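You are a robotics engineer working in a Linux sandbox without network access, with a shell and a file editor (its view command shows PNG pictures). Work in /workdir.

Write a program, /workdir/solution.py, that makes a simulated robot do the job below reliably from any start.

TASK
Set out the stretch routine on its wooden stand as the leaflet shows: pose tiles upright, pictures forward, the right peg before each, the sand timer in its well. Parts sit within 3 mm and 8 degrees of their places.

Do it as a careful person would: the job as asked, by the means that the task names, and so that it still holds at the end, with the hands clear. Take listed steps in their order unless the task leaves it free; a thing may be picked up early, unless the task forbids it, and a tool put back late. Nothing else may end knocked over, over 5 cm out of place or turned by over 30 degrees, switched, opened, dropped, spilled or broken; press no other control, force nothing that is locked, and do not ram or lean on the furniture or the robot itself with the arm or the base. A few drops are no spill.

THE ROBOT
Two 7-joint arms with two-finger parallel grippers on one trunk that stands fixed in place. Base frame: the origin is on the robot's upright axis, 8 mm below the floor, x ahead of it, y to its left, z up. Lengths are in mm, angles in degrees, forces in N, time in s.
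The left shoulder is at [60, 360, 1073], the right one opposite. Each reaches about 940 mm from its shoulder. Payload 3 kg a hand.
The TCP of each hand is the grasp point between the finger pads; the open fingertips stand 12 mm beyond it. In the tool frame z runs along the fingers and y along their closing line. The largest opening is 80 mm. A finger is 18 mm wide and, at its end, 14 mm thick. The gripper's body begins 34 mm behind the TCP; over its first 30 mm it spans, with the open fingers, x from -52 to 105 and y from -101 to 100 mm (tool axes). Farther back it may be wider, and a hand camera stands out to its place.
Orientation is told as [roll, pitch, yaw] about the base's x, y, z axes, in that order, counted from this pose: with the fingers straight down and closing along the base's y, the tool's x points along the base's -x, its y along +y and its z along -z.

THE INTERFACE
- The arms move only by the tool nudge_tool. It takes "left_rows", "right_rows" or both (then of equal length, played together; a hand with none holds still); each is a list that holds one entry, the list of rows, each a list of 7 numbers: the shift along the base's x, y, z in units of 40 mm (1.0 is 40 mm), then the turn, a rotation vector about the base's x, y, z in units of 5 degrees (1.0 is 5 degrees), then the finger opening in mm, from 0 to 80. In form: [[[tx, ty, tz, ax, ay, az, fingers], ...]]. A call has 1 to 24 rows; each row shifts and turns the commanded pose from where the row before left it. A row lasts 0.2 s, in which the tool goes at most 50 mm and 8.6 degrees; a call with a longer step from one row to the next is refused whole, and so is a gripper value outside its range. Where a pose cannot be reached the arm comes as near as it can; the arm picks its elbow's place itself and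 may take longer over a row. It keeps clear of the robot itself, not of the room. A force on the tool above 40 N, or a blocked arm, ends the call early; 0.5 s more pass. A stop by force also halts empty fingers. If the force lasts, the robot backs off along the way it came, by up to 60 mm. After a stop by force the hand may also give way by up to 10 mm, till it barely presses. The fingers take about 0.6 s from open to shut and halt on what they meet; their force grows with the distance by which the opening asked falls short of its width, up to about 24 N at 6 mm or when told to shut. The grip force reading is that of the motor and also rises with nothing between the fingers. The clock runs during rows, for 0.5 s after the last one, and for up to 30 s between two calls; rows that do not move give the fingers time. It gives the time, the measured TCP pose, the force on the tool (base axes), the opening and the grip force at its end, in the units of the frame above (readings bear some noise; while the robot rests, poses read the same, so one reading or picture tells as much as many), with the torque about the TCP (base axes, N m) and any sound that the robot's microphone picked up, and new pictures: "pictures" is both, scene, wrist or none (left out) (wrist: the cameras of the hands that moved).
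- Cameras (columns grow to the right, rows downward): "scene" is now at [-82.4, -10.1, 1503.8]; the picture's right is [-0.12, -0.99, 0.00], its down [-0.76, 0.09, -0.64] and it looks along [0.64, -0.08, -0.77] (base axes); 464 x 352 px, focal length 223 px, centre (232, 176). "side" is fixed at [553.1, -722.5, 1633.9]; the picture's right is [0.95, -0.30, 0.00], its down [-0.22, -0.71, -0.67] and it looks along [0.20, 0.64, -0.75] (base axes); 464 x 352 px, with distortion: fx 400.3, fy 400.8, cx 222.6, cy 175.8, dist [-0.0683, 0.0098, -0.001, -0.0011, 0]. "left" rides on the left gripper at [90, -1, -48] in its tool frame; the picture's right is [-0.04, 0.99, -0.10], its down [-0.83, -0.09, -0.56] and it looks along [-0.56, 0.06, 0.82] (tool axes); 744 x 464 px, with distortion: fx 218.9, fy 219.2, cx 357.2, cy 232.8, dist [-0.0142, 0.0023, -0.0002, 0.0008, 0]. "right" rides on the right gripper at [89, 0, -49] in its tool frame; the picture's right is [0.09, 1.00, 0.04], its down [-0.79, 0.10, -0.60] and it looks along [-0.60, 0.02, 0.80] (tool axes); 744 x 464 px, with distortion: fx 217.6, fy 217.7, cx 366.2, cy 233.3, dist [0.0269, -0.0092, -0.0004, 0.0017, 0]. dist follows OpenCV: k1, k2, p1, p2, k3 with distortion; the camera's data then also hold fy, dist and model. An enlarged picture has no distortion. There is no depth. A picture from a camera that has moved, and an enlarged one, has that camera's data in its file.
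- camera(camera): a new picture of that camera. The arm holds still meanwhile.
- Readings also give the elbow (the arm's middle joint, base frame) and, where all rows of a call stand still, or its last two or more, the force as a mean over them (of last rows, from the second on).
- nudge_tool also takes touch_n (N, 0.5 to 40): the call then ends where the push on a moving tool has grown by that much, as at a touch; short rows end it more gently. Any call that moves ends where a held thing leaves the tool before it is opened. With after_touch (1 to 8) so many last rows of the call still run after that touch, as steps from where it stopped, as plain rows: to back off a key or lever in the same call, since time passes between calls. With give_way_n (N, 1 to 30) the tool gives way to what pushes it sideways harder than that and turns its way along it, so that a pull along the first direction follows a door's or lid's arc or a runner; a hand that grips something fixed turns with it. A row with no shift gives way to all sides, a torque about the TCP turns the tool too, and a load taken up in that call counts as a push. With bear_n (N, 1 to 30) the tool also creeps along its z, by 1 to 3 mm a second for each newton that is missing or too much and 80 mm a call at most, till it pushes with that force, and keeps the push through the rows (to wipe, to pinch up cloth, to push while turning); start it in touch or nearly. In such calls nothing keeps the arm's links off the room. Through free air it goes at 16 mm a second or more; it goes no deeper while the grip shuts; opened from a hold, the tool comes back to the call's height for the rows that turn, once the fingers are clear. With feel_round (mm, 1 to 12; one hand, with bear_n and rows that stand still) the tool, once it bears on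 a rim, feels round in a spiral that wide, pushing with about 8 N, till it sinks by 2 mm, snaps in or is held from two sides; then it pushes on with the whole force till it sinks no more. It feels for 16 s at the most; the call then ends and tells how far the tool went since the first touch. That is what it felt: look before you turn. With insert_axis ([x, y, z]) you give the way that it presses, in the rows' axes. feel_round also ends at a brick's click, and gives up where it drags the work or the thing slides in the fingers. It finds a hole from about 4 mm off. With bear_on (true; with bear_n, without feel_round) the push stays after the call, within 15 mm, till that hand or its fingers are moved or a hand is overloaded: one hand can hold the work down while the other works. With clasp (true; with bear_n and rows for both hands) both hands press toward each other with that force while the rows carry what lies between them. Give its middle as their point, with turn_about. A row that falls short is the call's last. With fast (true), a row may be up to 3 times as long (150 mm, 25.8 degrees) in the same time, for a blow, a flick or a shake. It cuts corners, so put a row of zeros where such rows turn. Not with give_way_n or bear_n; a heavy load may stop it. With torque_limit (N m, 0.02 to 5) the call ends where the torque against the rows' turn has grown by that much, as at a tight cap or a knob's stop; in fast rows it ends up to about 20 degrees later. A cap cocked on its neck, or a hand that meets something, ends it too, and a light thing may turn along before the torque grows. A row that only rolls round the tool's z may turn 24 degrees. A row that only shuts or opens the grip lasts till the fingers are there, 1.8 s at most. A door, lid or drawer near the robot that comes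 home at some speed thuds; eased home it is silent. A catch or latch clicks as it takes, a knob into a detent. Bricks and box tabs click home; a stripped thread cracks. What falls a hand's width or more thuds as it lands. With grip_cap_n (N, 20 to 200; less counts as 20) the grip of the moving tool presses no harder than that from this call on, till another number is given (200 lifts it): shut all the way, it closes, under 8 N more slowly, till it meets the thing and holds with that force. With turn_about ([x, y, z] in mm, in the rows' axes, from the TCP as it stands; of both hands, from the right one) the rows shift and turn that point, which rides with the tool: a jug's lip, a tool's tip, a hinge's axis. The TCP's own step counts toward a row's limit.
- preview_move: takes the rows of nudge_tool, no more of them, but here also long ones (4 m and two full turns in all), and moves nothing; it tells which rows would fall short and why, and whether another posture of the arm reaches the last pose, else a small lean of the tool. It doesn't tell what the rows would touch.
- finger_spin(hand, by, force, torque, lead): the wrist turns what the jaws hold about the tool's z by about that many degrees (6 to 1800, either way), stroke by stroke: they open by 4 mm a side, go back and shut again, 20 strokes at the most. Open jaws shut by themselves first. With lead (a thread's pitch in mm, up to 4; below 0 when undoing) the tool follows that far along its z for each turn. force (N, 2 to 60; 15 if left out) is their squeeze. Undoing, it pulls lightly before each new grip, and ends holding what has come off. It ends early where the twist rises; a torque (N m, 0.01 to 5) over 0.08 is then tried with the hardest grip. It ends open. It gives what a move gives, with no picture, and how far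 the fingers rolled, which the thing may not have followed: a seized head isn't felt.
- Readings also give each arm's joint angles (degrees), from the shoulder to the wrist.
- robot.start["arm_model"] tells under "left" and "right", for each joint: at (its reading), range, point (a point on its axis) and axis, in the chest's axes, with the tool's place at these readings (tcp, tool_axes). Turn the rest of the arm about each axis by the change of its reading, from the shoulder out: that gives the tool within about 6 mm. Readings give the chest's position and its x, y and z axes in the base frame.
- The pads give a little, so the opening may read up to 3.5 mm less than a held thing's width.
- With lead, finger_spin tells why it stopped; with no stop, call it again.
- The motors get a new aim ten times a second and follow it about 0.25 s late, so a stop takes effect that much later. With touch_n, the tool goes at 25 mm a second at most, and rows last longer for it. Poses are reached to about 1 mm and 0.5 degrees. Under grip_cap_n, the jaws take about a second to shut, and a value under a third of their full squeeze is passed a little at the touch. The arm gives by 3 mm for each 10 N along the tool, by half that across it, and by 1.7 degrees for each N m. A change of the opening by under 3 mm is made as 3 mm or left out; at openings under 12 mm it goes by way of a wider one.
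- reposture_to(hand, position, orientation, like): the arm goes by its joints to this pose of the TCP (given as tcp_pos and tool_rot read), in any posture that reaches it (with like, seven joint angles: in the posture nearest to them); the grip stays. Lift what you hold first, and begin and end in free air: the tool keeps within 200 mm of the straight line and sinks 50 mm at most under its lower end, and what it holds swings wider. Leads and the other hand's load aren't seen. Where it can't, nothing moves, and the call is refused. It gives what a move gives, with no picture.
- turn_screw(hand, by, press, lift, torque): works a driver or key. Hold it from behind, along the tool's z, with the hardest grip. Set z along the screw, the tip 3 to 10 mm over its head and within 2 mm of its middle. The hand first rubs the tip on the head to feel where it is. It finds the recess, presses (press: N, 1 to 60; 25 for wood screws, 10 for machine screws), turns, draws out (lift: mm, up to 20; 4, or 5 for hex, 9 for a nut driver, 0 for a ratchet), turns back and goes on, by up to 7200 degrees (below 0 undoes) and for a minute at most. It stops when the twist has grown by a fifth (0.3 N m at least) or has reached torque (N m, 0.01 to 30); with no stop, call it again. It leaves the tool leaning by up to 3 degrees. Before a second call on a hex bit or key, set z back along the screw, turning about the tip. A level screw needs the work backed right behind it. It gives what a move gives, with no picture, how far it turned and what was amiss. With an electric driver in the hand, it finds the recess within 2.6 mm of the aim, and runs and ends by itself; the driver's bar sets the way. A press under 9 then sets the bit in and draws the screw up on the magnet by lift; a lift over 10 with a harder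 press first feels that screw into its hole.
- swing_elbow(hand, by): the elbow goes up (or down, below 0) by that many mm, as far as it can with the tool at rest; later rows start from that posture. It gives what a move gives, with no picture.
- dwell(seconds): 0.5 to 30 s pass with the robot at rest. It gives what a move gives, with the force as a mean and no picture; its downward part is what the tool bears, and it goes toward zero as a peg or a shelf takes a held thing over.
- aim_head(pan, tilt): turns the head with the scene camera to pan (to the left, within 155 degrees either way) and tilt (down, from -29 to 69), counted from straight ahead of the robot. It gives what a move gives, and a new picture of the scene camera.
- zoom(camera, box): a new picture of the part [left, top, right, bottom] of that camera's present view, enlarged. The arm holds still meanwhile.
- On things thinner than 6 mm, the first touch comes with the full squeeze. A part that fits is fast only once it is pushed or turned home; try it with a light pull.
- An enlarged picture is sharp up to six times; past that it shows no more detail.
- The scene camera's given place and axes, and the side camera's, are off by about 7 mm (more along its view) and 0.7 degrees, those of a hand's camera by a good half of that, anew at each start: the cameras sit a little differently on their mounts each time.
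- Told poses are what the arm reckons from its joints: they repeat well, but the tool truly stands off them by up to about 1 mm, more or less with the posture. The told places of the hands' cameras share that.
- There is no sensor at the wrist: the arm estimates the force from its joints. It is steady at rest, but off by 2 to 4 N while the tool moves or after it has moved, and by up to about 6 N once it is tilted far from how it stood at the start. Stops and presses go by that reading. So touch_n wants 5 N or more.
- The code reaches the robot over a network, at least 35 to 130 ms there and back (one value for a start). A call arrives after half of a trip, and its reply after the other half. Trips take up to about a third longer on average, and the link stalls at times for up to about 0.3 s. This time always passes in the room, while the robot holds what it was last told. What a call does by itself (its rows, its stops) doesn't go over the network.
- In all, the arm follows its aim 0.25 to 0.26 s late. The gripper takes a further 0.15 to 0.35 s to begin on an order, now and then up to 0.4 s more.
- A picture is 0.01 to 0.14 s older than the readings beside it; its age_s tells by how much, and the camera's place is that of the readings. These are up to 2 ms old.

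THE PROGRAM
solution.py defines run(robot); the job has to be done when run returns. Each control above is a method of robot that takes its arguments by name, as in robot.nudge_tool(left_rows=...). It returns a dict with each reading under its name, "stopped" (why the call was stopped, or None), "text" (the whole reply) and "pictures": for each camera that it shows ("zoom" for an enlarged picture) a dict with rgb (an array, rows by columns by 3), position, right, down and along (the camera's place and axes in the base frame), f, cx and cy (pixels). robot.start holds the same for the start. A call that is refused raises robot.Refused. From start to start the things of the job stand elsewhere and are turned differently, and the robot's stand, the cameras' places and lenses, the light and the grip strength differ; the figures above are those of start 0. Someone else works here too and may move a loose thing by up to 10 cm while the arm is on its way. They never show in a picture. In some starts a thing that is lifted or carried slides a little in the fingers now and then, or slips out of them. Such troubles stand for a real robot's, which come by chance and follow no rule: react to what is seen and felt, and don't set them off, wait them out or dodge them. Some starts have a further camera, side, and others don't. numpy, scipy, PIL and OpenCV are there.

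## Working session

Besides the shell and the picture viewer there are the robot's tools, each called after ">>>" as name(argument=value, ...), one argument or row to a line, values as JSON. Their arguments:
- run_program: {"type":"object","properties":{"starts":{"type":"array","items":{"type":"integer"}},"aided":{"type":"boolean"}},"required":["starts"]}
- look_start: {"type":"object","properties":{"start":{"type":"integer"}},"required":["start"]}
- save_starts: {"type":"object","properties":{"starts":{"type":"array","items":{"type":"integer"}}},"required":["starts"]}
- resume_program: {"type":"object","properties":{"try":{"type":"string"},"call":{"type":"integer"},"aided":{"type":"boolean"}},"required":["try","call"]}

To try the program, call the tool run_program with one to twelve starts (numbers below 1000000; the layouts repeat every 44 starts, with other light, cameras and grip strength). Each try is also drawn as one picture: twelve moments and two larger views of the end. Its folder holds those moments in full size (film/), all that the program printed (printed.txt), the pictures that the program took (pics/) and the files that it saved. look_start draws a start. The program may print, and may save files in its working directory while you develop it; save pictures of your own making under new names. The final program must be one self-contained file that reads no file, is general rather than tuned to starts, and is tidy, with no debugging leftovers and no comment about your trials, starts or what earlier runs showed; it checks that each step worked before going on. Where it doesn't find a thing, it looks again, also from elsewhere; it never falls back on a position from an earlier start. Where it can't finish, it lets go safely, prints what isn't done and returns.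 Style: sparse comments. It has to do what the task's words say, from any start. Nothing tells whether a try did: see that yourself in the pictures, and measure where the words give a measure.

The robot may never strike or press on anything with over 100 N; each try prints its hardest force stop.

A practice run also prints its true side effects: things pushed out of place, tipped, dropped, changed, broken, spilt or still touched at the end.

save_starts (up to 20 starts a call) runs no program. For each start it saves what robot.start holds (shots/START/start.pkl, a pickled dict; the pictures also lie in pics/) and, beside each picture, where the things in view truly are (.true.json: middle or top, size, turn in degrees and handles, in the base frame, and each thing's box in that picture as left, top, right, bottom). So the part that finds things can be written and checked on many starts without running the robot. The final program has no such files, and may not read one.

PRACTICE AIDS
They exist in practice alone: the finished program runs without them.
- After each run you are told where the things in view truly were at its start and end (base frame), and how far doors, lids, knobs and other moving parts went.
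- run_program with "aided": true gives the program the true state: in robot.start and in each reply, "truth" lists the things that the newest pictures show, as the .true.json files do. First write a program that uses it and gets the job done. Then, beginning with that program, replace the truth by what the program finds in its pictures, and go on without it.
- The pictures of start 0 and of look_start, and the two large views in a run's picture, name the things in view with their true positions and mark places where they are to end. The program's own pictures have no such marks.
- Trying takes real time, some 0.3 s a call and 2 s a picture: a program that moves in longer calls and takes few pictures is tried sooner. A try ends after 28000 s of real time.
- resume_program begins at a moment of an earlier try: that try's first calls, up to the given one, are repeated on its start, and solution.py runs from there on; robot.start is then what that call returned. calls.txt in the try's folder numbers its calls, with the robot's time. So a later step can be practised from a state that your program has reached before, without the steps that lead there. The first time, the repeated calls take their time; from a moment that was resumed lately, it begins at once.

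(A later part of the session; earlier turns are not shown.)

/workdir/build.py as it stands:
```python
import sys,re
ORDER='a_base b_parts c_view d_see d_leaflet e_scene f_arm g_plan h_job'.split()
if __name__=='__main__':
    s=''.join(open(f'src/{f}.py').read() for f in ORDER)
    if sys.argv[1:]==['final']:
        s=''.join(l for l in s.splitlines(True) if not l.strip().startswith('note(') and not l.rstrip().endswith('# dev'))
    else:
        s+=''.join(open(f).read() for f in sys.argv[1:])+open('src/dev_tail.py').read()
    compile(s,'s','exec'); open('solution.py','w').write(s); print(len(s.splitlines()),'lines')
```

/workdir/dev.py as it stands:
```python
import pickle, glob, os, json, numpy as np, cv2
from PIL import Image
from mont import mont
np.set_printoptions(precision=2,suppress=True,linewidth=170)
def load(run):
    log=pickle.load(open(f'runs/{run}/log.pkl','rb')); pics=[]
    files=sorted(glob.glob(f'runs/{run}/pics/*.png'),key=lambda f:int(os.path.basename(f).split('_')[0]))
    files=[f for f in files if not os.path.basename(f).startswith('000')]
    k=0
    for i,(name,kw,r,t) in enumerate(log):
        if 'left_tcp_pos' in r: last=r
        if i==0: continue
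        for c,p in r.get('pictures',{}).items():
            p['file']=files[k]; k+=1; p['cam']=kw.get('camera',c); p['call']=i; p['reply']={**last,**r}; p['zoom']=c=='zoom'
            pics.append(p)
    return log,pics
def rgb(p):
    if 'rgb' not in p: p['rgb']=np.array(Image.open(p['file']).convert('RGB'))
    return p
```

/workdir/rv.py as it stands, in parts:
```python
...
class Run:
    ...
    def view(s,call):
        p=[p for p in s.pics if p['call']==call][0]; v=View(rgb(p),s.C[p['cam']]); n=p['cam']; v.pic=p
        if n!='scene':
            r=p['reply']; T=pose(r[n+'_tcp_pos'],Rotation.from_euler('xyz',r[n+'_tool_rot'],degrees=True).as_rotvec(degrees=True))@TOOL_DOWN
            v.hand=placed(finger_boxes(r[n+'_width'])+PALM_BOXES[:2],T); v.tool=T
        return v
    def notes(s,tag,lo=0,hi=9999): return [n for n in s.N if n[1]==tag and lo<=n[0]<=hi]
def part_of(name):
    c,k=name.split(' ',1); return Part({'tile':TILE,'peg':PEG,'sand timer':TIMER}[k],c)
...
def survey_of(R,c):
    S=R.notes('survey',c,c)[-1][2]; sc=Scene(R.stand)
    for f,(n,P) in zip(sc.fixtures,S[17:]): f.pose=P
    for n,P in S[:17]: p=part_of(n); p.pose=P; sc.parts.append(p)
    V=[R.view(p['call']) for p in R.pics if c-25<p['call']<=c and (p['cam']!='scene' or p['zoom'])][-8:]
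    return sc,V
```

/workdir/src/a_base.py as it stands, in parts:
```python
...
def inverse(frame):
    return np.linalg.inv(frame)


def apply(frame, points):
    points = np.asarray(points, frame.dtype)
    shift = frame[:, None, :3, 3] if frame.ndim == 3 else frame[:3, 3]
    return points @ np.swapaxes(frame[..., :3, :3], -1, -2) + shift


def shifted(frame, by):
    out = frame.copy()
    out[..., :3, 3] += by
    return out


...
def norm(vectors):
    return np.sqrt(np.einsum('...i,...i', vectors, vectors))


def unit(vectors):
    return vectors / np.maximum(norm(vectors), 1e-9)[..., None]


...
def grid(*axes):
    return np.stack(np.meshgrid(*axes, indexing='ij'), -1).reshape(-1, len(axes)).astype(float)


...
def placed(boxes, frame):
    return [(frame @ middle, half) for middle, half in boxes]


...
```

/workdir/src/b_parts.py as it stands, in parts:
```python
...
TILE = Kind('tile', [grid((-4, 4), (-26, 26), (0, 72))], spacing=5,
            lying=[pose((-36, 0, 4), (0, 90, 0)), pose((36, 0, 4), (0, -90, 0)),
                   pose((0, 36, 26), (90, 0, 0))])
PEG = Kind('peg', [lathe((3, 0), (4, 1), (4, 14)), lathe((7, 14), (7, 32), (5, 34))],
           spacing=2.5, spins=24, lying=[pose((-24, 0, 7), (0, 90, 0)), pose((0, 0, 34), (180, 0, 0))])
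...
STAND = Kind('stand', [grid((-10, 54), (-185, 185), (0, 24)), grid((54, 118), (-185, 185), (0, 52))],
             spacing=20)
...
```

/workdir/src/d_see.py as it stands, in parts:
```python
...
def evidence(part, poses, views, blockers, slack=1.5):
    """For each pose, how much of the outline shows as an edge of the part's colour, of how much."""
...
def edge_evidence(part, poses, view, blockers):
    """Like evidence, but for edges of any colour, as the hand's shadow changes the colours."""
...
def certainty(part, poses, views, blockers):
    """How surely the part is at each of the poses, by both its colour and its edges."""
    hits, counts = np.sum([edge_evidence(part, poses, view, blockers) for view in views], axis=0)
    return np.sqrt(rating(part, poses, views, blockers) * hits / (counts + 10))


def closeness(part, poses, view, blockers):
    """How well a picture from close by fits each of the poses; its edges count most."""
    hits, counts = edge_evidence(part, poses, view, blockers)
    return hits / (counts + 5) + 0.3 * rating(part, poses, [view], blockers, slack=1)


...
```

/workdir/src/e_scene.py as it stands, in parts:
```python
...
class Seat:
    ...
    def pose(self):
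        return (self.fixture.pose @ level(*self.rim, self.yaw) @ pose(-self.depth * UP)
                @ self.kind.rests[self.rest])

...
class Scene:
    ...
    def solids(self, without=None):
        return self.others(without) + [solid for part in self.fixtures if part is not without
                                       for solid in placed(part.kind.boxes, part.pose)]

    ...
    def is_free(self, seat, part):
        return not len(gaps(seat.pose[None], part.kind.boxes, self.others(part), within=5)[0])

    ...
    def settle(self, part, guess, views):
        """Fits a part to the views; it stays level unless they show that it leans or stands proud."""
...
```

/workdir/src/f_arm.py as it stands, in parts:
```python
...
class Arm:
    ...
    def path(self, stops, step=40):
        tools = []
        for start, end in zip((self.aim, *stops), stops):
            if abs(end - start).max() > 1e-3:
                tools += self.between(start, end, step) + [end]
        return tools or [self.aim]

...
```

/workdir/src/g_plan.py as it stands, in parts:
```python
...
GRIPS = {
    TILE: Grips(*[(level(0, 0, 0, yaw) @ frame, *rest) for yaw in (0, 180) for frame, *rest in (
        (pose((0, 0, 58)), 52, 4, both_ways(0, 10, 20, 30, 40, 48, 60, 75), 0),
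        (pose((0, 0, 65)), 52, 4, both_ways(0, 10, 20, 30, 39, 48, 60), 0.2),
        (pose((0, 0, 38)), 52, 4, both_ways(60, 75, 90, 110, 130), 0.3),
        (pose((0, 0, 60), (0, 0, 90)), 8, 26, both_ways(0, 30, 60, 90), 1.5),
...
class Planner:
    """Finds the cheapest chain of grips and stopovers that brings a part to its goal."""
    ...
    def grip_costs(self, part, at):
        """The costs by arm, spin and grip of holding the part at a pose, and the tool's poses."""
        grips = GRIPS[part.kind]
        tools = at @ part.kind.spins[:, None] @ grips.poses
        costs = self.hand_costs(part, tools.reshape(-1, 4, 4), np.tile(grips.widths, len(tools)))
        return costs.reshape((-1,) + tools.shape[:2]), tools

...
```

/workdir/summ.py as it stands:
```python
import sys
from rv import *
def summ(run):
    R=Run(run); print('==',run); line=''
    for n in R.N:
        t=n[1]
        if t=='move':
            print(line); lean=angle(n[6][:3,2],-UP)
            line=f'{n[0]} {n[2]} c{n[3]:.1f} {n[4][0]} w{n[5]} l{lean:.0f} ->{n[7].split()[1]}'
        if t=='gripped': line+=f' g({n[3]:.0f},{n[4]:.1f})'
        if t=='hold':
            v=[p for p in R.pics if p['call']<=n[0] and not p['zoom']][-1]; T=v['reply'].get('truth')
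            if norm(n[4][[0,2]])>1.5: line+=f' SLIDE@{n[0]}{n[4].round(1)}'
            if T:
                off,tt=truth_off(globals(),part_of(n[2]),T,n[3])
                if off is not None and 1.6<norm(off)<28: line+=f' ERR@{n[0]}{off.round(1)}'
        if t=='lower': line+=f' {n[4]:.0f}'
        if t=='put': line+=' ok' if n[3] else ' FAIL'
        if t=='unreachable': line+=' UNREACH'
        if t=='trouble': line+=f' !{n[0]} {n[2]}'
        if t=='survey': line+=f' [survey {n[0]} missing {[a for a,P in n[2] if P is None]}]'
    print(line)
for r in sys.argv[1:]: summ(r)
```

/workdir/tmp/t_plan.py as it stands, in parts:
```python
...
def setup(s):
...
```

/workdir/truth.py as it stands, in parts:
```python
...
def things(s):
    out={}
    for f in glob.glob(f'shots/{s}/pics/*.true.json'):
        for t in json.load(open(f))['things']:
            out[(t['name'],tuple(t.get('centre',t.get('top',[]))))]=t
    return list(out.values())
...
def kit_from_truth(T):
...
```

View /workdir/start0/pics/000_scene.png

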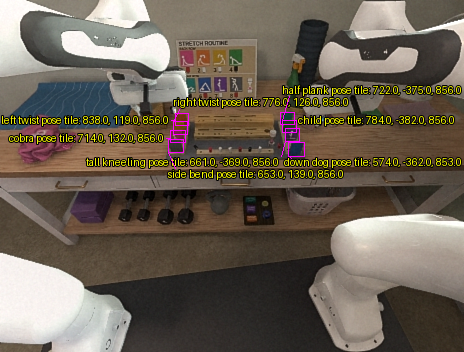

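```bash
cd /workdir && ls runs/012_start4 runs/012_start4/film; cat runs/012_start4/printed.txt; cat data.py; OMP_NUM_THREADS=1 python summ.py 012_start2 012_start4 012_start9
```

```text
runs/012_start4:
calls.txt
film
film.png
log.pkl
notes.pkl
pics
printed.txt
solution.py

runs/012_start4/film:
00_0s.png
01_25s.png
02_77s.png
03_113s.png
04_171s.png
05_275s.png
06_384s.png
07_592s.png
08_681s.png
09_769s.png
10_879s.png
11_968s.png
the white peg did not stay where it was put
the white sand timer did not stay where it was put
the hand met something on its way to the white sand timer
the fingers did not get hold of the white sand timer
real 914 in calls 839 cpu 79
from dev import *
from truth import kit_from_truth
def src(g,*names):
    for f in names: exec(compile(open(f'src/{f}.py').read(),f,'exec'),g)
def dataset(g,s):
    class G: pass
    m=G(); m.__dict__.update(g)
    log,pics=load(f'008_start{s}')
    C={k:m.Camera(None,k) for k in('left','right','scene')}; M={k:c.mount for k,c in C.items()}
    V=[m.View(rgb(p),C[p['cam']]) for p in pics]
    f=f'tmp/cal{s}.pkl'
    if os.path.exists(f):
        S,M2=pickle.load(open(f,'rb'))
        for k in M: M[k][:]=M2[k]
    else:
        S=m.find_stand(V[1],(750, 0, 810, 0), (180, 220, 25, 12)); sight=[];n=[]
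        for v in V[2:4]+V[5:17]:
            S1=m.find_stand(v,(*S[:3,3],m.yaw_of(S)),(45,36,25,3)) if v.camera.mount is not M['scene'] else S
            d=m.find_digits(v,S1,[]) if S1 is not None else {}
            n.append(len(d))
            if len(d)>=2: sight.append((v,d))
        S=m.calibrate(sight,list(M.values()),S); print(s,n,M['scene'][:3,3],m.turn_of(M['scene']))
        pickle.dump((S,M),open(f,'wb'))
    for v,p in zip(V,pics): v.pic=p
    for ids in ((2,3),(9,10),(15,16)):
        px=[(V[i],V[i].project(m.apply(S,m.grid([-60,-50,-40],np.arange(-130,150,10),[0])))) for i in ids]
        V[ids[0]].camera.grey=np.median(np.concatenate([m.sample(v.rgb,p[v.shows(p)]) for v,p in px]),0)
    for v,p in zip(V,pics):
        n=p['cam']
        if n!='scene':
            r=p['reply']; T=m.pose(r[n+'_tcp_pos'],m.Rotation.from_euler('xyz',r[n+'_tool_rot'],degrees=True).as_rotvec(degrees=True))@np.diag([-1.,1,-1,1])
            v.hand=m.placed(m.finger_boxes(r[n+'_width'])+m.PALM_BOXES,T); v.tool=T
    return log,V,S,M
def draw_boxes(g,v,boxes,im=None,col=(0,255,0),k=1):
    im=cv2.resize(v.rgb.astype(np.uint8),None,fx=k,fy=k,interpolation=cv2.INTER_CUBIC) if im is None else im
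    c=g['grid']((-1,1),(-1,1),(-1,1))
    for m,h in boxes:
        P=g['apply'](m,c*h)
        for i in range(8):
            for j in range(i):
                if abs(c[i]-c[j]).sum()==2:
                    L=np.linspace(P[i],P[j],20); L=L[(L-v.pose[:3,3])@v.pose[:3,2]>8]
                    if len(L)>1: cv2.polylines(im,[(((v.project(L)+.5)*k-.5)*8).round().astype(np.int32)],False,col,1,cv2.LINE_AA,3)
    return im
NAMES=dict(zip(['pink','orange','yellow','green','teal','blue','purple','grey'],['cobra','left twist','right twist','half plank','child','down dog','tall kneeling','side bend']))
def truth_off(g,part,T,P=None):
    P=part.pose if P is None else P
    if part.kind.name=='tile':
        c=g['apply'](P,(0,0,36)); t=[t for t in T if t['name'].startswith(NAMES[part.colour])]
    elif part.kind.name=='peg':
        c=g['apply'](P,(0,0,17)); t=[t for t in T if 'peg' in t['name']]
    else: return None,None
    if not t: return None,None
    t=min(t,key=lambda t:np.linalg.norm(c-t['centre']))
    return c-t['centre'],t
def draw_part(g,v,part,P,blockers=[],size=260,col=(0,255,0)):
    px=v.project(g['apply'](P,part.kind.corners)); mid=(px.min(0)+px.max(0))/2; k=size/(np.ptp(px,axis=0).max()*1.5)
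    A=np.array([[k,0,size/2-k*mid[0]],[0,k,size/2-k*mid[1]]])
    im=cv2.warpAffine((v.rgb/v.camera.grey*105).clip(0,255).astype(np.uint8),A,(size,size),flags=cv2.INTER_CUBIC)
    o=g['Outline'](part,P[None],v,blockers)
    for p in o.pixels: cv2.circle(im,tuple(int(x) for x in ((p*k+A[:,2])*8).round()),7,col,-1,cv2.LINE_AA,3)
    return im
== 012_start2
 [survey 50 missing []]
50 pink tile c1.1 l w52 l10 ->stand g(0,51.9) ERR@63[-1.1  0.2 -1.2] -0 ok
68 orange tile c2.8 r w52 l10 ->stand g(-0,51.9) ERR@80[-0.6 -1.  -1.3] ERR@82[-0.3 -0.3 -1.6] -0 ok
87 orange tile c1.6 l w52 l20 ->stand g(0,51.3) -0 ok
106 yellow tile c2.9 r w52 l10 ->stand g(0,51.9) SLIDE@120[-1.1  0.1  4.1] ERR@120[ 0.1 -0.  -4.9] ERR@122[ 0.4 -0.8 -5.3] -2 ok
127 yellow tile c1.6 l w52 l30 ->stand g(0,51.7) -0 ok
147 green tile c1.6 r w52 l20 ->stand g(0,51.5) -0 ok
167 teal tile c1.1 l w52 l10 ->stand g(0,51.9) 0 ok
187 blue tile c1.6 l w52 l20 ->stand g(1,51.3) ERR@197[-1.1  0.7 -1.4] ERR@199[-1.3 -0.2 -1.1] -0 ok
204 purple tile c1.6 l w52 l20 ->stand g(0,51.3) SLIDE@214[-1.4 -0.1  0.8] ERR@214[-1.8  0.1 -2.4] ERR@216[-2.2 -0.3 -2.3] -1 ok
221 grey tile c1.7 r w52 l20 ->stand g(-0,51.9) -0 ok
242 red peg c1.0 l w14 l30 ->stand g(-0,12.8) -0 ok
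266 white peg c1.0 l w14 l30 ->stand g(0,13.0) SLIDE@278[ -5.5   0.3 -10. ] ERR@278[-10.   -0.1   5.4] ERR@281[-9.3 -0.2  4.8] 20 20 20 19 19 19 19 FAIL !298 the white peg does not go into its place
== 012_start4
 [survey 52 missing []]
52 pink tile c3.6 r w52 l20 ->stand g(-0,51.5) -1 ok
70 pink tile c2.3 l w52 l10 ->stand g(-0,52.3) 1 ok
91 pink tile c1.0 l w52 l30 ->stand g(1,52.3) 13 -0 ok
111 orange tile c4.7 l w8 l0 ->stand g(-0,8.2) SLIDE@123[-1.6  0.1  0.2] 0 ok
130 orange tile c1.7 l w52 l10 ->stand g(0,51.5) -1 ok
150 yellow tile c1.7 l w52 l20 ->stand g(-0,51.5) -0 ok
170 green tile c3.4 r w52 l20 ->stand g(-0,51.9) -0 ok
189 green tile c1.6 l w52 l30 ->stand g(-0,51.5) -0 ok
208 teal tile c1.0 l w52 l30 ->stand g(-0,51.9) 0 ok
225 blue tile c1.7 l w52 l20 ->stand g(0,51.5) -1 ok
244 purple tile c1.7 l w52 l20 ->stand g(-0,51.5) ERR@257[-0.4  0.2 -1.5] -1 ok
265 grey tile c1.6 r w52 l20 ->stand g(-0,51.5) -0 ok
284 red peg c1.0 l w14 l30 ->stand g(-0,12.9) -0 ok
306 white peg c1.0 l w14 l30 ->stand g(-0,12.9) -0 ok
327 white peg c1.0 l w14 l20 ->stand g(0,12.9) -0 ok
347 black peg c1.0 l w14 l30 ->stand g(-0,12.9) -0 ok
367 black peg c1.1 l w14 l38 ->stand g(0,12.9) 0 ok
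388 red peg c1.0 l w14 l30 ->stand g(-0,12.9) -0 ok
408 white peg c1.0 r w14 l34 ->stand g(-0,12.9) -0 ok !430 the white peg did not stay where it was put [survey 450 missing []]
450 red peg c1.0 r w14 l30 ->stand g(-0,12.9) 11 -1 ok
472 white sand timer c1.0 l w25 l30 ->stand g(0,25.7) -2 ok !492 the white sand timer did not stay where it was put [survey 509 missing []]
509 white sand timer c1.3 r w25 l60 ->stand !517 the hand met something on its way to the white sand timer [survey 537 missing []]
537 white sand timer c1.4 l w25 l36 ->stand g(0,31.6) !545 the fingers did not get hold of the white sand timer [survey 564 missing ['white sand timer']] [survey 583 missing ['white sand timer']] [survey 604 missing []]
== 012_start9
 [survey 52 missing []]
52 pink tile c1.1 l w52 l10 ->stand g(0,51.9) 0 ok
71 orange tile c1.6 l w52 l20 ->stand g(0,51.5) 0 ok
88 yellow tile c1.6 r w52 l20 ->stand g(0,51.5) 0 ok
108 green tile c1.6 r w52 l20 ->stand g(-0,51.5) -0 ok
125 teal tile c1.0 r w52 l20 ->stand g(0,51.9) -0 ok
142 blue tile c1.9 l w52 l30 ->stand g(-0,51.7) 14 0 ok
165 purple tile c1.6 l w52 l20 ->stand g(1,51.5) -0 ok
183 grey tile c1.6 l w52 l20 ->stand g(-0,51.7) -0 ok
200 red peg c1.0 r w14 l30 ->stand g(-1,13.2) SLIDE@217[-1.3  0.   1.1] ERR@217[-0.2 -0.9 -1.8] -1 ok
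222 white peg c1.0 r w14 l30 ->stand g(1,13.2) 0 ok !242 the white peg did not stay where it was put [survey 262 missing []]
262 white peg c1.0 l w14 l30 ->stand g(-0,13.2) 0 ok !282 the white peg did not stay where it was put [survey 301 missing []]
301 black peg c1.0 l w14 l30 ->stand g(0,13.2) -0 ok
324 black peg c1.0 r w14 l30 ->stand g(-0,13.2) 0 ok
347 red peg c1.0 r w14 l30 ->stand g(0,13.0) SLIDE@362[-1.6 -0.2  0.9] 10 10 -2 ok
370 white peg c1.0 r w14 l30 ->stand g(0,13.0) 0 ok !390 the white peg did not stay where it was put [survey 411 missing []]
411 white sand timer c1.0 l w25 l30 ->stand g(-0,25.6) -2 ok
429 red peg c8.6 l w14 l3 ->rack g(0,12.7) 0 ok
451 red peg c3.3 l w14 l25 ->stand g(1,12.7) -1 ok [survey 495 missing []]
```

View /workdir/runs/012_start4/film.png

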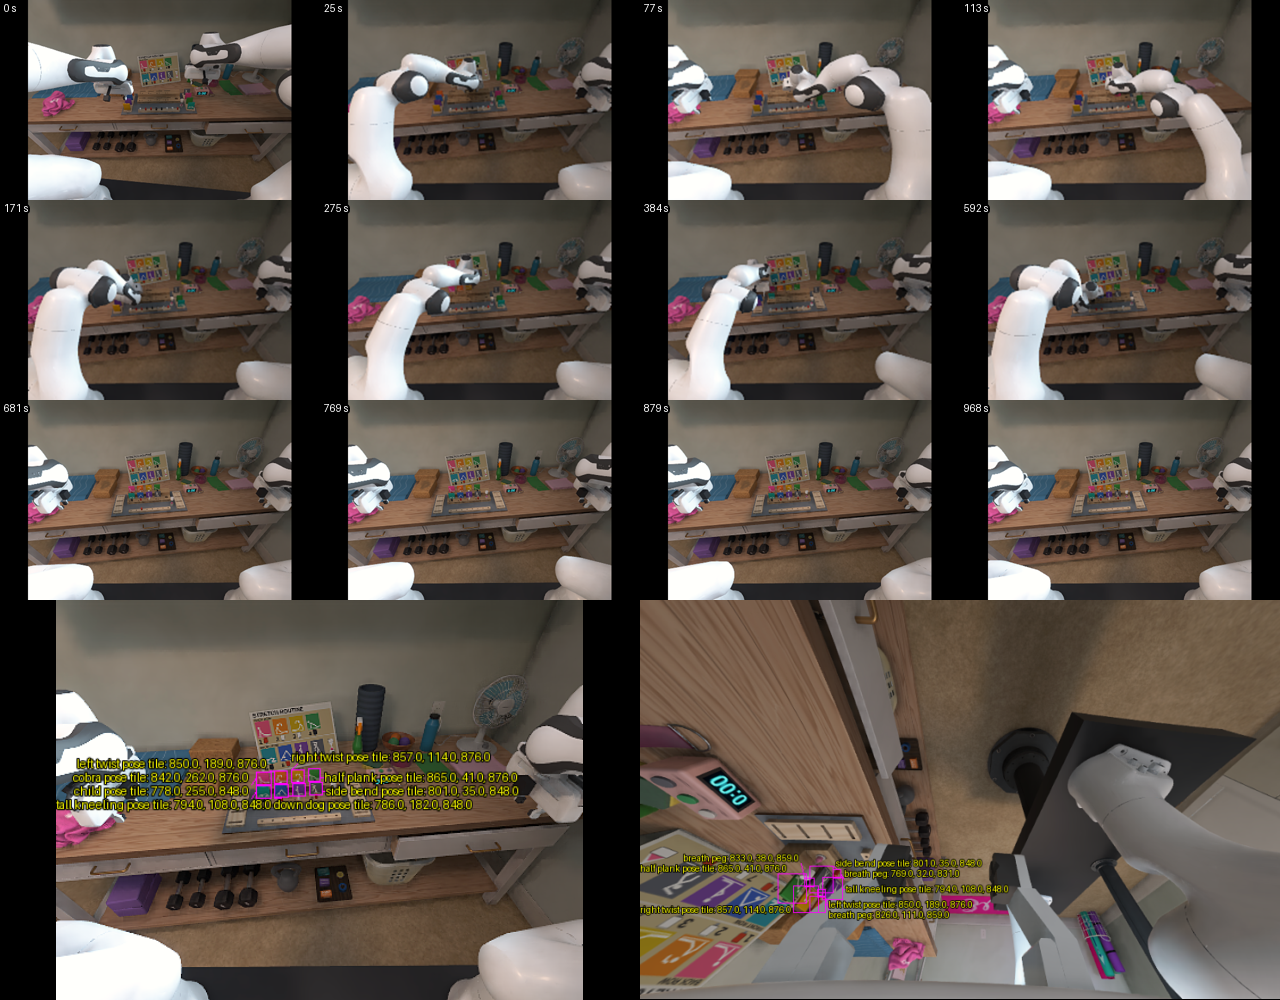

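```bash
cd /workdir && cat > tmp/t10.py <<'EOF'
import sys,time; sys.path.insert(0,'.')
from rv import *
def reference(p,tool,held,v,bl):
    near=grid(*[np.arange(-1.5,1.6,.5)]*3)
    sc=closeness(p,tool@pose(near)@held,v,bl)
    i=np.argmax(sc-0.01*norm(near)**2)
    return pose(near[i])@held, sc[i]
def check(p,tool,app,clar,v,bl):
    down=unit(-tool[2,:3]*(1,0,1))
    d=np.arange(0,24,.5)
    jit=grid((-.5,0,.5),(0,),(0,))
    side=np.cross(down,(0,1,0))
    sl=(d[:,None,None]*down+np.array([-.5,0,.5])[None,:,None]*side).reshape(-1,3)
    sc=closeness(p,tool@pose(sl)@app,v,bl).reshape(len(d),3).max(1)
    same=sc[d<=1].max(); far=sc[d>2.4].max(); at=d[d>2.4][sc[d>2.4].argmax()]
    return same,far,at,down
res={}
for run in sys.argv[1:]:
  R=Run(run); bl=placed(STAND.boxes,R.stand)
  for n in R.N:
    if n[1]=='reference':
        v=R.view(n[0]); p=part_of(n[2]); K=inverse(v.tool)@n[3]; A,cl=reference(p,v.tool,K,v,bl)
    if n[1]=='hold':
        v=R.view(n[0]); same,far,at,down=check(p,v.tool,A,cl,v,bl)
        row=[cl,same,far,at]
        for s in (4,10):
            a,b,c,_=check(p,v.tool,shifted(A,-s*down),cl,v,bl); row+=[b-a,c-s]
        res.setdefault(n[2] if p.kind is not TILE else 'tile',[]).append(row)
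        if far>same-0.03: print(run,n[0],n[2],np.round(row,2))
for k,r in res.items():
    r=np.array(r); print(k,len(r)); 
    for nm,x in (('clar',r[:,0]),('same/clar',r[:,1]/r[:,0]),('far-same',r[:,2]-r[:,1]),('m4',r[:,4]),('e4',r[:,5]),('m10',r[:,6]),('e10',r[:,7])): print('  ',nm,np.percentile(x,(0,5,25,50,75,95,100)).round(2))
EOF
OMP_NUM_THREADS=1 python tmp/t10.py 012_start2 012_start4 012_start9
```

```text
012_start2 140 yellow tile [0.81 0.81 0.79 2.5  0.21 1.   0.28 1.  ]
012_start2 142 yellow tile [0.81 0.87 0.84 2.5  0.29 0.5  0.41 0.5 ]
012_start2 237 grey tile [ 0.69  0.55  0.55  6.5   0.07 -1.5   0.05 -1.5 ]
012_start4 425 white peg [ 0.44  0.34  0.34  6.    0.05 -0.5   0.11 -0.5 ]
012_start9 274 white peg [0.53 0.45 0.43 2.5  0.25 2.   0.3  2.  ]
tile 60
   clar [0.58 0.6  0.67 0.69 0.73 0.81 0.81]
   same/clar [0.8  0.95 1.09 1.19 1.29 1.33 1.5 ]
   far-same [-0.34 -0.27 -0.19 -0.16 -0.11 -0.05 -0.  ]
   m4 [0.07 0.12 0.19 0.22 0.28 0.35 0.37]
   e4 [-1.5 -0.5  0.   0.5  1.   1.5  1.5]
   m10 [0.05 0.16 0.31 0.35 0.4  0.47 0.51]
   e10 [-1.5 -0.5  0.   0.5  1.   1.5  1.5]
red peg 16
   clar [0.47 0.47 0.63 0.65 0.67 0.69 0.69]
   same/clar [0.78 0.81 1.01 1.1  1.16 1.29 1.32]
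   far-same [-0.37 -0.33 -0.25 -0.18 -0.11 -0.07 -0.05]
   m4 [0.02 0.05 0.23 0.29 0.33 0.45 0.47]
   e4 [-1.5  -1.12 -0.12  0.25  0.5   1.12  1.5 ]
   m10 [0.21 0.22 0.31 0.38 0.44 0.55 0.56]
   e10 [-1.5  -1.12 -0.12  0.25  0.5   1.12  1.5 ]
white peg 14
   clar [0.44 0.44 0.53 0.56 0.58 0.6  0.6 ]
   same/clar [0.67 0.69 0.86 0.95 1.05 1.16 1.18]
   far-same [-0.32 -0.3  -0.24 -0.19 -0.14 -0.01 -0.  ]
   m4 [0.05 0.06 0.07 0.21 0.27 0.33 0.36]
   e4 [-1.5  -1.5  -0.5  -0.5   0.5   1.35  2.  ]
   m10 [0.11 0.12 0.27 0.31 0.39 0.45 0.49]
   e10 [-2.   -2.   -0.5  -0.25  0.5   1.35  2.  ]
black peg 8
   clar [0.65 0.65 0.66 0.68 0.69 0.7  0.7 ]
   same/clar [0.86 0.92 1.03 1.06 1.07 1.12 1.12]
   far-same [-0.29 -0.29 -0.28 -0.24 -0.18 -0.08 -0.04]
   m4 [0.17 0.17 0.2  0.23 0.28 0.45 0.46]
   e4 [-1.5  -1.15 -0.5  -0.5   0.12  0.82  1.  ]
   m10 [0.29 0.29 0.34 0.38 0.41 0.49 0.5 ]
   e10 [-1.5  -1.5  -0.75 -0.5   0.12  0.82  1.  ]
white sand timer 4
   clar [0.61 0.61 0.61 0.64 0.66 0.66 0.66]
   same/clar [0.7  0.71 0.77 0.81 0.84 0.9  0.91]
   far-same [-0.14 -0.14 -0.12 -0.11 -0.1  -0.09 -0.08]
   m4 [0.   0.01 0.03 0.05 0.07 0.09 0.1 ]
   e4 [-1.   -0.92 -0.62 -0.25  0.12  0.42  0.5 ]
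   m10 [0.16 0.17 0.19 0.2  0.22 0.26 0.27]
   e10 [-1.   -0.92 -0.62 -0.25  0.12  0.42  0.5 ]
```

```bash
cd /workdir && (OMP_NUM_THREADS=1 python tmp/t_plan.py tiles+tim+pegs 0 1 2 3 4 5 6 7 8 9 > tmp/o1 2>&1 & OMP_NUM_THREADS=1 python tmp/t_plan.py tiles+tim+pegs 10 11 12 13 14 15 16 17 18 19 > tmp/o2 2>&1; wait); cat tmp/o1 tmp/o2; python - <<'EOF'
import sys; sys.path.insert(0,'.')
from truth import *
import numpy as np
for s in range(20):
    q,z,*_=kit_from_truth(things(s)); print(s,np.round(q[:2]),round(np.degrees(q[2]),1),round(z),end=' | ')
EOF
```

```text
0 2 t1:1.3 t2:4.2 t3:2.8 t4:1.7 t5:1.2 t6:1.7 t7:1.6 t8:1.8 s0:1.0 p1:1.0 p2:1.0 p3:1.0 p4:1.0 p5:1.0 p6:1.0 p8:1.1 p7L:8.2
1 2 t1:1.0 t2:4.6 t3:1.7 t4:1.6 t5:1.3 t6:1.7 t7:1.6 t8:1.7 s0:1.0 p1:1.0 p2:1.0 p3:1.0 p4:1.0 p5:1.0 p6:1.0 p7:1.0 p8L:7.9
2 1 t1:1.1 t2:2.8 t3:2.9 t4:1.6 t5:1.1 t6:1.6 t7:1.6 t8:1.7 s0:1.0 p1:1.0 p2:1.0 p3:1.0 p4:1.0 p5:1.0 p6:1.0 p7:1.0 p8:1.1
3 1 t1:2.4 t2:1.9 t3:1.6 t4:2.8 t5:1.2 t6:1.6 t7:1.7 t8:1.7 s0:1.0 p1:1.0 p2:1.0 p3:1.0 p4:1.0 p5:1.0 p6:1.0 p7:1.0 p8:1.1
4 1 t1:3.6 t2:4.7 t3:1.7 t4:3.4 t5:1.0 t6:1.7 t7:1.7 t8:1.6 s0:1.0 p1:1.0 p2:1.0 p3:1.0 p4:1.1 p5:1.1 p6:1.0 p7:1.0 p8:1.1
5 2 t1:2.2 t2:2.4 t3:5.0 t4:1.6 t5:1.0 t6:1.7 t7:1.6 t8:2.3 s0:1.0 p1:1.0 p2:1.0 p3:1.0 p4:1.1 p5:1.0 p6:1.0 p7:1.0 p8L:9.1
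6 2 t1:1.3 t2:3.6 t3:2.7 t4:3.1 t5:2.1 t6:2.0 t7:1.8 t8:1.7 s0:1.0 p1:1.0 p2:1.0 p3:1.0 p4:1.4 p5:1.0 p6:1.0 p7:1.0 p8L:8.5
7 1 t1:2.4 t2:2.7 t3:4.0 t4:1.9 t5:4.2 t6:1.6 t7:1.7 t8:1.6 s0:1.0 p1:1.0 p2:1.0 p3:1.0 p4:1.0 p5:1.1 p6:1.0 p7:1.0 p8:1.1
8 2 t1:3.6 t3:3.0 t4:2.4 t5:2.8 t7:2.3 t6:2.5 t8:1.6 s0:1.0 p1:1.3 p2:2.7 p3:1.3 p4:1.1 p5:1.0 p6:1.0 p7:1.0 p8:1.1 STUCK [('tile', 2)]
9 2 t1:1.1 t2:1.6 t3:1.6 t4:1.6 t5:1.0 t6:2.0 t7:1.6 t8:1.6 s0:1.0 p1:1.0 p2:1.0 p3:1.0 p4:1.0 p5:1.0 p6:1.0 p8:1.1 p7L:8.1
10 1 t1:1.2 t2:1.6 t3:1.6 t4:1.7 t5:1.3 t6:1.7 t7:3.0 t8:1.7 s0:1.0 p1:1.0 p2:1.0 p3:1.0 p4:1.0 p5:1.0 p6:1.0 p7:1.0 p8:1.1
11 1 t1:1.0 t2:2.9 t3:1.6 t4:2.7 t5:1.9 t6:1.6 t7:1.6 t8:1.7 s0:1.0 p1:1.0 p2:1.0 p3:1.0 p4:1.0 p5:1.1 p6:1.1 p7:1.0 p8:1.1
12 2 t1:4.3 t2:2.9 t3:4.6 t4:3.9 t5:1.2 t6:3.3 t7:2.8 t8:2.8 s0:1.0 p1:1.0 p2:1.1 p3:1.3 p4:1.2 p5:1.0 p6:1.0 p7:1.0 p8:1.1
13 3 t1:1.0 t2:2.9 t3:3.2 t4:3.1 t5:1.0 t6:2.8 t7:1.7 t8:3.1 s0:1.0 p1:1.0 p2:1.0 p3:1.0 p4:1.8 p6:1.0 p7:1.0 p8:1.1 p5L:9.1
14 1 t1:1.1 t2:2.9 t3:1.7 t4:1.6 t5:1.1 t6:1.6 t7:2.7 t8:1.7 s0:1.0 p1:1.0 p2:1.0 p3:1.0 p4:1.0 p5:1.0 p6:1.0 p7:1.0 p8:1.1
15 2 t1:2.2 t2:1.6 t3:2.6 t4:1.6 t5:2.1 t6:1.8 t7:1.6 t8:1.6 s0:1.0 p1:1.0 p2:1.0 p3:1.0 p4:1.0 p5:1.1 p6:1.0 p8:1.1 p7L:8.5
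16 1 t1:1.2 t2:1.6 t3:1.7 t4:1.6 t5:1.1 t6:1.7 t7:1.7 t8:1.7 s0:1.0 p1:1.0 p2:1.0 p3:1.0 p4:1.0 p5:1.0 p6:1.0 p7:1.0 p8:1.1
17 1 t1:1.2 t2:1.6 t3:2.8 t4:1.7 t5:1.7 t6:1.9 t7:1.6 t8:1.6 s0:1.0 p1:1.0 p2:1.0 p3:1.0 p4:1.0 p5:1.1 p6:1.0 p7:1.0 p8:1.1
18 4 t1:5.1 t3:3.0 t5:1.0 t6:4.0 t7:1.6 t8:5.6 s0:1.0 p1:1.0 p2:1.0 p3:1.3 p5:1.0 p6:1.0 p8:1.1 STUCK [('tile', 2), ('tile', 4), ('peg', 4), ('peg', 7)]
19 1 t1:1.9 t2:1.6 t3:1.6 t4:1.6 t5:1.0 t6:1.9 t7:1.6 t8:1.6 s0:1.0 p1:1.0 p2:1.0 p3:1.0 p4:1.0 p5:1.0 p6:1.0 p7:1.0 p8:1.1
0 [ 718. -122.] -6.1 817 | 1 [669. -25.] -5.6 801 | 2 [738.  -8.] 4.2 806 | 3 [732. -49.] -0.2 802 | 4 [755. 107.] 5.7 804 | 5 [753. -88.] -0.1 801 | 6 [787.  50.] 1.6 811 | 7 [760.  65.] 0.8 817 | 8 [821. -55.] -5.9 803 | 9 [648.  14.] -4.3 814 | 10 [680. -28.] -3.9 805 | 11 [727. 139.] 6.2 804 | 12 [806. -27.] 1.7 812 | 13 [800.  78.] 1.2 812 | 14 [676.  39.] -3.5 804 | 15 [740.  58.] 5.7 814 | 16 [ 666. -111.] -4.1 815 | 17 [720. 101.] 4.5 806 | 18 [823.  70.] 6.2 806 | 19 [659. -17.] 0.8 818 | 
```

```bash
cd /workdir && cat > tmp/t_far.py <<'EOF'
import sys; sys.path.insert(0,'.'); sys.path.insert(0,'tmp')
from t_plan import *
for s in (8,18,12,13):
    sc,arms=setup(s); pl=Planner(sc,arms)
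    print(s,'sources',[(str(p)[:9],apply(inverse(sc.mat.pose),p.pose[:3,3]).round().tolist()[:2],round(float((pl.grip_costs(p,p.pose)[0]+GRIPS[p.kind].costs).min()),1)) for p in sc.parts if p.kind is TILE or p.pose[2,2]<.9])
    for pull in (0,10,20,30,40):
        sc.stand.pose=sc.mat.pose@pose((-pull,0,0))
        t=sc.parts[[p.kind for p in sc.parts].index(TILE)]; g=sc.parts[[p.kind for p in sc.parts].index(PEG)]
        print('  ',pull,[round(float((pl.grip_costs(p,q.pose)[0]+GRIPS[p.kind].costs).min()),1) for p in (t,g) for q in sc.sockets[p.kind][:4]])
EOF
OMP_NUM_THREADS=1 python tmp/t_far.py
```

```text
8 sources [('pink tile', [-31.0, -252.0], 0.1), ('orange ti', [31.0, 252.0], 0.2), ('yellow ti', [93.0, -252.0], 0.2), ('green til', [-93.0, 252.0], 0.0), ('teal tile', [31.0, -252.0], 0.1), ('blue tile', [93.0, 252.0], inf), ('purple ti', [-31.0, 252.0], 0.1), ('grey tile', [-93.0, -252.0], 0.0)]
   0 [0.8, inf, 0.4, 0.1, 0.1, 0.4, 0.0, 0.0]
   10 [0.4, 2.0, 0.2, 0.0, 0.0, 0.1, 0.0, 0.0]
   20 [0.2, 0.8, 0.1, 0.0, 0.0, 0.1, 0.0, 0.0]
   30 [0.1, 0.4, 0.1, 0.0, 0.0, 0.0, 0.0, 0.0]
   40 [0.1, 0.2, 0.1, 0.0, 0.0, 0.0, 0.0, 0.0]
18 sources [('pink tile', [-31.0, -252.0], 0.1), ('orange ti', [93.0, -252.0], inf), ('yellow ti', [-93.0, 252.0], 0.0), ('green til', [-93.0, -252.0], 0.0), ('teal tile', [-31.0, 252.0], 0.1), ('blue tile', [93.0, 252.0], 0.2), ('purple ti', [31.0, 252.0], 0.1), ('grey tile', [31.0, -252.0], 0.2), ('w peg', [-94.0, -184.0], inf)]
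   0 [0.0, 0.1, 0.4, inf, 0.0, 0.0, 0.0, 0.7]
   10 [0.0, 0.0, 0.2, 2.5, 0.0, 0.0, 0.0, 0.3]
   20 [0.0, 0.0, 0.1, 1.2, 0.0, 0.0, 0.0, 0.1]
   30 [0.0, 0.0, 0.1, 0.7, 0.0, 0.0, 0.0, 0.0]
   40 [0.0, 0.0, 0.1, 0.3, 0.0, 0.0, 0.0, 0.0]
12 sources [('pink tile', [31.0, -252.0], 0.1), ('orange ti', [-93.0, -252.0], 0.0), ('yellow ti', [31.0, 252.0], 0.1), ('green til', [93.0, -252.0], 0.2), ('teal tile', [-93.0, 252.0], 0.0), ('blue tile', [93.0, 252.0], 0.2), ('purple ti', [-31.0, -252.0], 0.1), ('grey tile', [-31.0, 252.0], 0.1)]
   0 [0.1, 0.2, 0.4, 0.1, 0.0, 0.0, 0.0, 0.0]
   10 [0.0, 0.1, 0.2, 0.1, 0.0, 0.0, 0.0, 0.0]
   20 [0.0, 0.1, 0.1, 0.0, 0.0, 0.0, 0.0, 0.0]
   30 [0.0, 0.1, 0.1, 0.0, 0.0, 0.0, 0.0, 0.0]
   40 [0.0, 0.0, 0.0, 0.0, 0.0, 0.0, 0.0, 0.0]
13 sources [('pink tile', [-31.0, 252.0], 0.0), ('orange ti', [-93.0, -252.0], 0.0), ('yellow ti', [31.0, 252.0], 0.1), ('green til', [31.0, -252.0], 0.1), ('teal tile', [-116.0, 258.0], 0.0), ('blue tile', [-31.0, -252.0], 0.1), ('purple ti', [93.0, 252.0], 0.2), ('grey tile', [93.0, -252.0], 0.5), ('b peg', [-84.0, -19.0], 2.6)]
   0 [0.0, 0.0, 0.1, 0.6, 0.0, 0.0, 0.0, 0.0]
   10 [0.0, 0.0, 0.1, 0.3, 0.0, 0.0, 0.0, 0.0]
   20 [0.0, 0.0, 0.0, 0.2, 0.0, 0.0, 0.0, 0.0]
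   30 [0.0, 0.0, 0.0, 0.1, 0.0, 0.0, 0.0, 0.0]
   40 [0.0, 0.0, 0.0, 0.1, 0.0, 0.0, 0.0, 0.0]
```

```bash
cd /workdir && cat > tmp/t11.py <<'EOF'
import sys,time; sys.path.insert(0,'.')
from rv import *
res={}
def both(p,P,v,bl):
    near=pose(grid(*[(0,-.8,.8,-1.6,1.6)]*2,[0]))@P
    h,c=evidence(p,near,[v],bl); e,d=edge_evidence(p,near,v,bl)
    return (h/(c+1e-3)).max(),(e/(d+1e-3)).max(),(h/(c+1e-3)+e/(d+1e-3)).max()/2,d[0]
rng=np.random.default_rng(0)
for run in sys.argv[1:]:
  R=Run(run); sc,_=survey_of(R,R.notes('survey')[0][0]); bl=[s for f in sc.fixtures for s in placed(f.kind.boxes,f.pose)]
  for n in R.notes('seen'):
    if run=='012_start4' and n[0]>500: continue
    v=R.view(n[0]); p=part_of(n[2]); k=n[2] if p.kind is not TILE or p.colour=='grey' else 'tile'
    res.setdefault(k,[[],[]])[0].append(both(p,n[3],v,bl))
    for d in (7,12,20,35):
        a=rng.uniform(0,6.28); res[k][1].append(both(p,shifted(n[3],(d*np.cos(a),d*np.sin(a),0)),v,bl))
for k,(t,f) in res.items():
    t,f=np.array(t),np.array(f); print(k,len(t),'n',t[:,3].min())
    for i,nm in enumerate(('col','edge','mean')): print('  ',nm,np.percentile(t[:,i],(0,10,50)).round(2),np.percentile(f[:,i],(50,90,100)).round(2))
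# certainty at sockets
for run in sys.argv[1:]:
  R=Run(run); S=R.notes('survey')
  for n in (S[0],S[-1])[:len(S)]:
    sc,V=survey_of(R,n[0])
    print(run,n[0],'true',[f'{p.colour[:2]}{certainty(p,p.pose[None],V,sc.solids(p))[0]:.2f}' for p in sc.parts if p.pose is not None])
    out=[]
    for nm in ('grey tile','white sand timer','white peg','black peg','red peg','orange tile'):
        p=part_of(nm); seats=[s for s in sc.sockets[p.kind] if sc.is_free(s,p)]
        if seats: out.append(f'{nm} {certainty(p,np.array([sc.settle(p,s.pose,V) for s in seats]),V,sc.solids()).max():.2f}')
    print('   empty',out)
EOF
OMP_NUM_THREADS=1 python tmp/t11.py 012_start2 012_start4 012_start9
```

```text
tile 27 n 48.0
   col [0.55 0.79 0.91] [0.19 0.49 0.62]
   edge [0.59 0.62 0.68] [0.26 0.37 0.54]
   mean [0.61 0.71 0.79] [0.21 0.4  0.49]
grey tile 3 n 54.0
   col [0.62 0.64 0.74] [0.2  0.4  0.53]
   edge [0.58 0.59 0.63] [0.3  0.37 0.43]
   mean [0.64 0.65 0.67] [0.27 0.32 0.42]
red peg 8 n 58.0
   col [0.78 0.86 0.91] [0.1  0.47 0.54]
   edge [0.5  0.52 0.62] [0.2  0.27 0.3 ]
   mean [0.63 0.68 0.77] [0.14 0.31 0.41]
white peg 7 n 58.0
   col [0.46 0.49 0.7 ] [0.16 0.32 0.43]
   edge [0.39 0.49 0.67] [0.19 0.23 0.27]
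   mean [0.47 0.49 0.59] [0.17 0.26 0.3 ]
black peg 4 n 58.0
   col [0.84 0.86 0.91] [0.33 0.5  0.52]
   edge [0.57 0.6  0.69] [0.22 0.28 0.31]
   mean [0.74 0.75 0.78] [0.24 0.37 0.39]
white sand timer 2 n 79.0
   col [0.47 0.49 0.57] [0.16 0.24 0.33]
   edge [0.51 0.52 0.57] [0.17 0.27 0.32]
   mean [0.49 0.5  0.57] [0.15 0.23 0.3 ]
012_start2 50 true ['pi0.56', 'or0.67', 'ye0.66', 'gr0.62', 'te0.69', 'bl0.69', 'pu0.65', 'gr0.67', 'wh0.61', 're0.76', 'wh0.64', 'wh0.61', 'bl0.72', 'bl0.65', 're0.73', 'wh0.60', 're0.73']
   empty ['grey tile 0.10', 'white sand timer 0.11', 'white peg 0.19', 'black peg 0.14', 'red peg 0.01', 'orange tile 0.08']
012_start4 52 true ['pi0.65', 'or0.68', 'ye0.66', 'gr0.65', 'te0.69', 'bl0.66', 'pu0.70', 'gr0.58', 'wh0.57', 're0.74', 'wh0.66', 'wh0.60', 'bl0.64', 'bl0.62', 're0.73', 'wh0.60', 're0.74']
   empty ['grey tile 0.09', 'white sand timer 0.08', 'white peg 0.10', 'black peg 0.06', 'red peg 0.03', 'orange tile 0.07']
012_start4 604 true ['pi0.65', 'or0.69', 'ye0.70', 'gr0.65', 'te0.70', 'bl0.67', 'pu0.66', 'gr0.60', 'wh0.51', 're0.73', 'wh0.69', 'wh0.61', 'bl0.64', 'bl0.61', 're0.69', 'wh0.72', 're0.72']
   empty ['grey tile 0.18', 'white peg 0.21', 'black peg 0.06', 'red peg 0.01', 'orange tile 0.05']
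012_start9 52 true ['pi0.70', 'or0.72', 'ye0.69', 'gr0.69', 'te0.70', 'bl0.65', 'pu0.67', 'gr0.64', 'wh0.59', 're0.75', 'wh0.66', 'wh0.66', 'bl0.71', 'bl0.68', 're0.72', 'wh0.61', 're0.67']
   empty ['grey tile 0.10', 'white sand timer 0.08', 'white peg 0.17', 'black peg 0.11', 'red peg 0.05', 'orange tile 0.12']
012_start9 495 true ['pi0.65', 'or0.73', 'ye0.72', 'gr0.71', 'te0.73', 'bl0.69', 'pu0.62', 'gr0.61', 'wh0.57', 're0.73', 'wh0.69', 'wh0.72', 'bl0.65', 'bl0.67', 're0.72', 'wh0.69', 're0.74']
   empty ['grey tile 0.21', 'white peg 0.20', 'black peg 0.08', 'red peg 0.02', 'orange tile 0.06']
```

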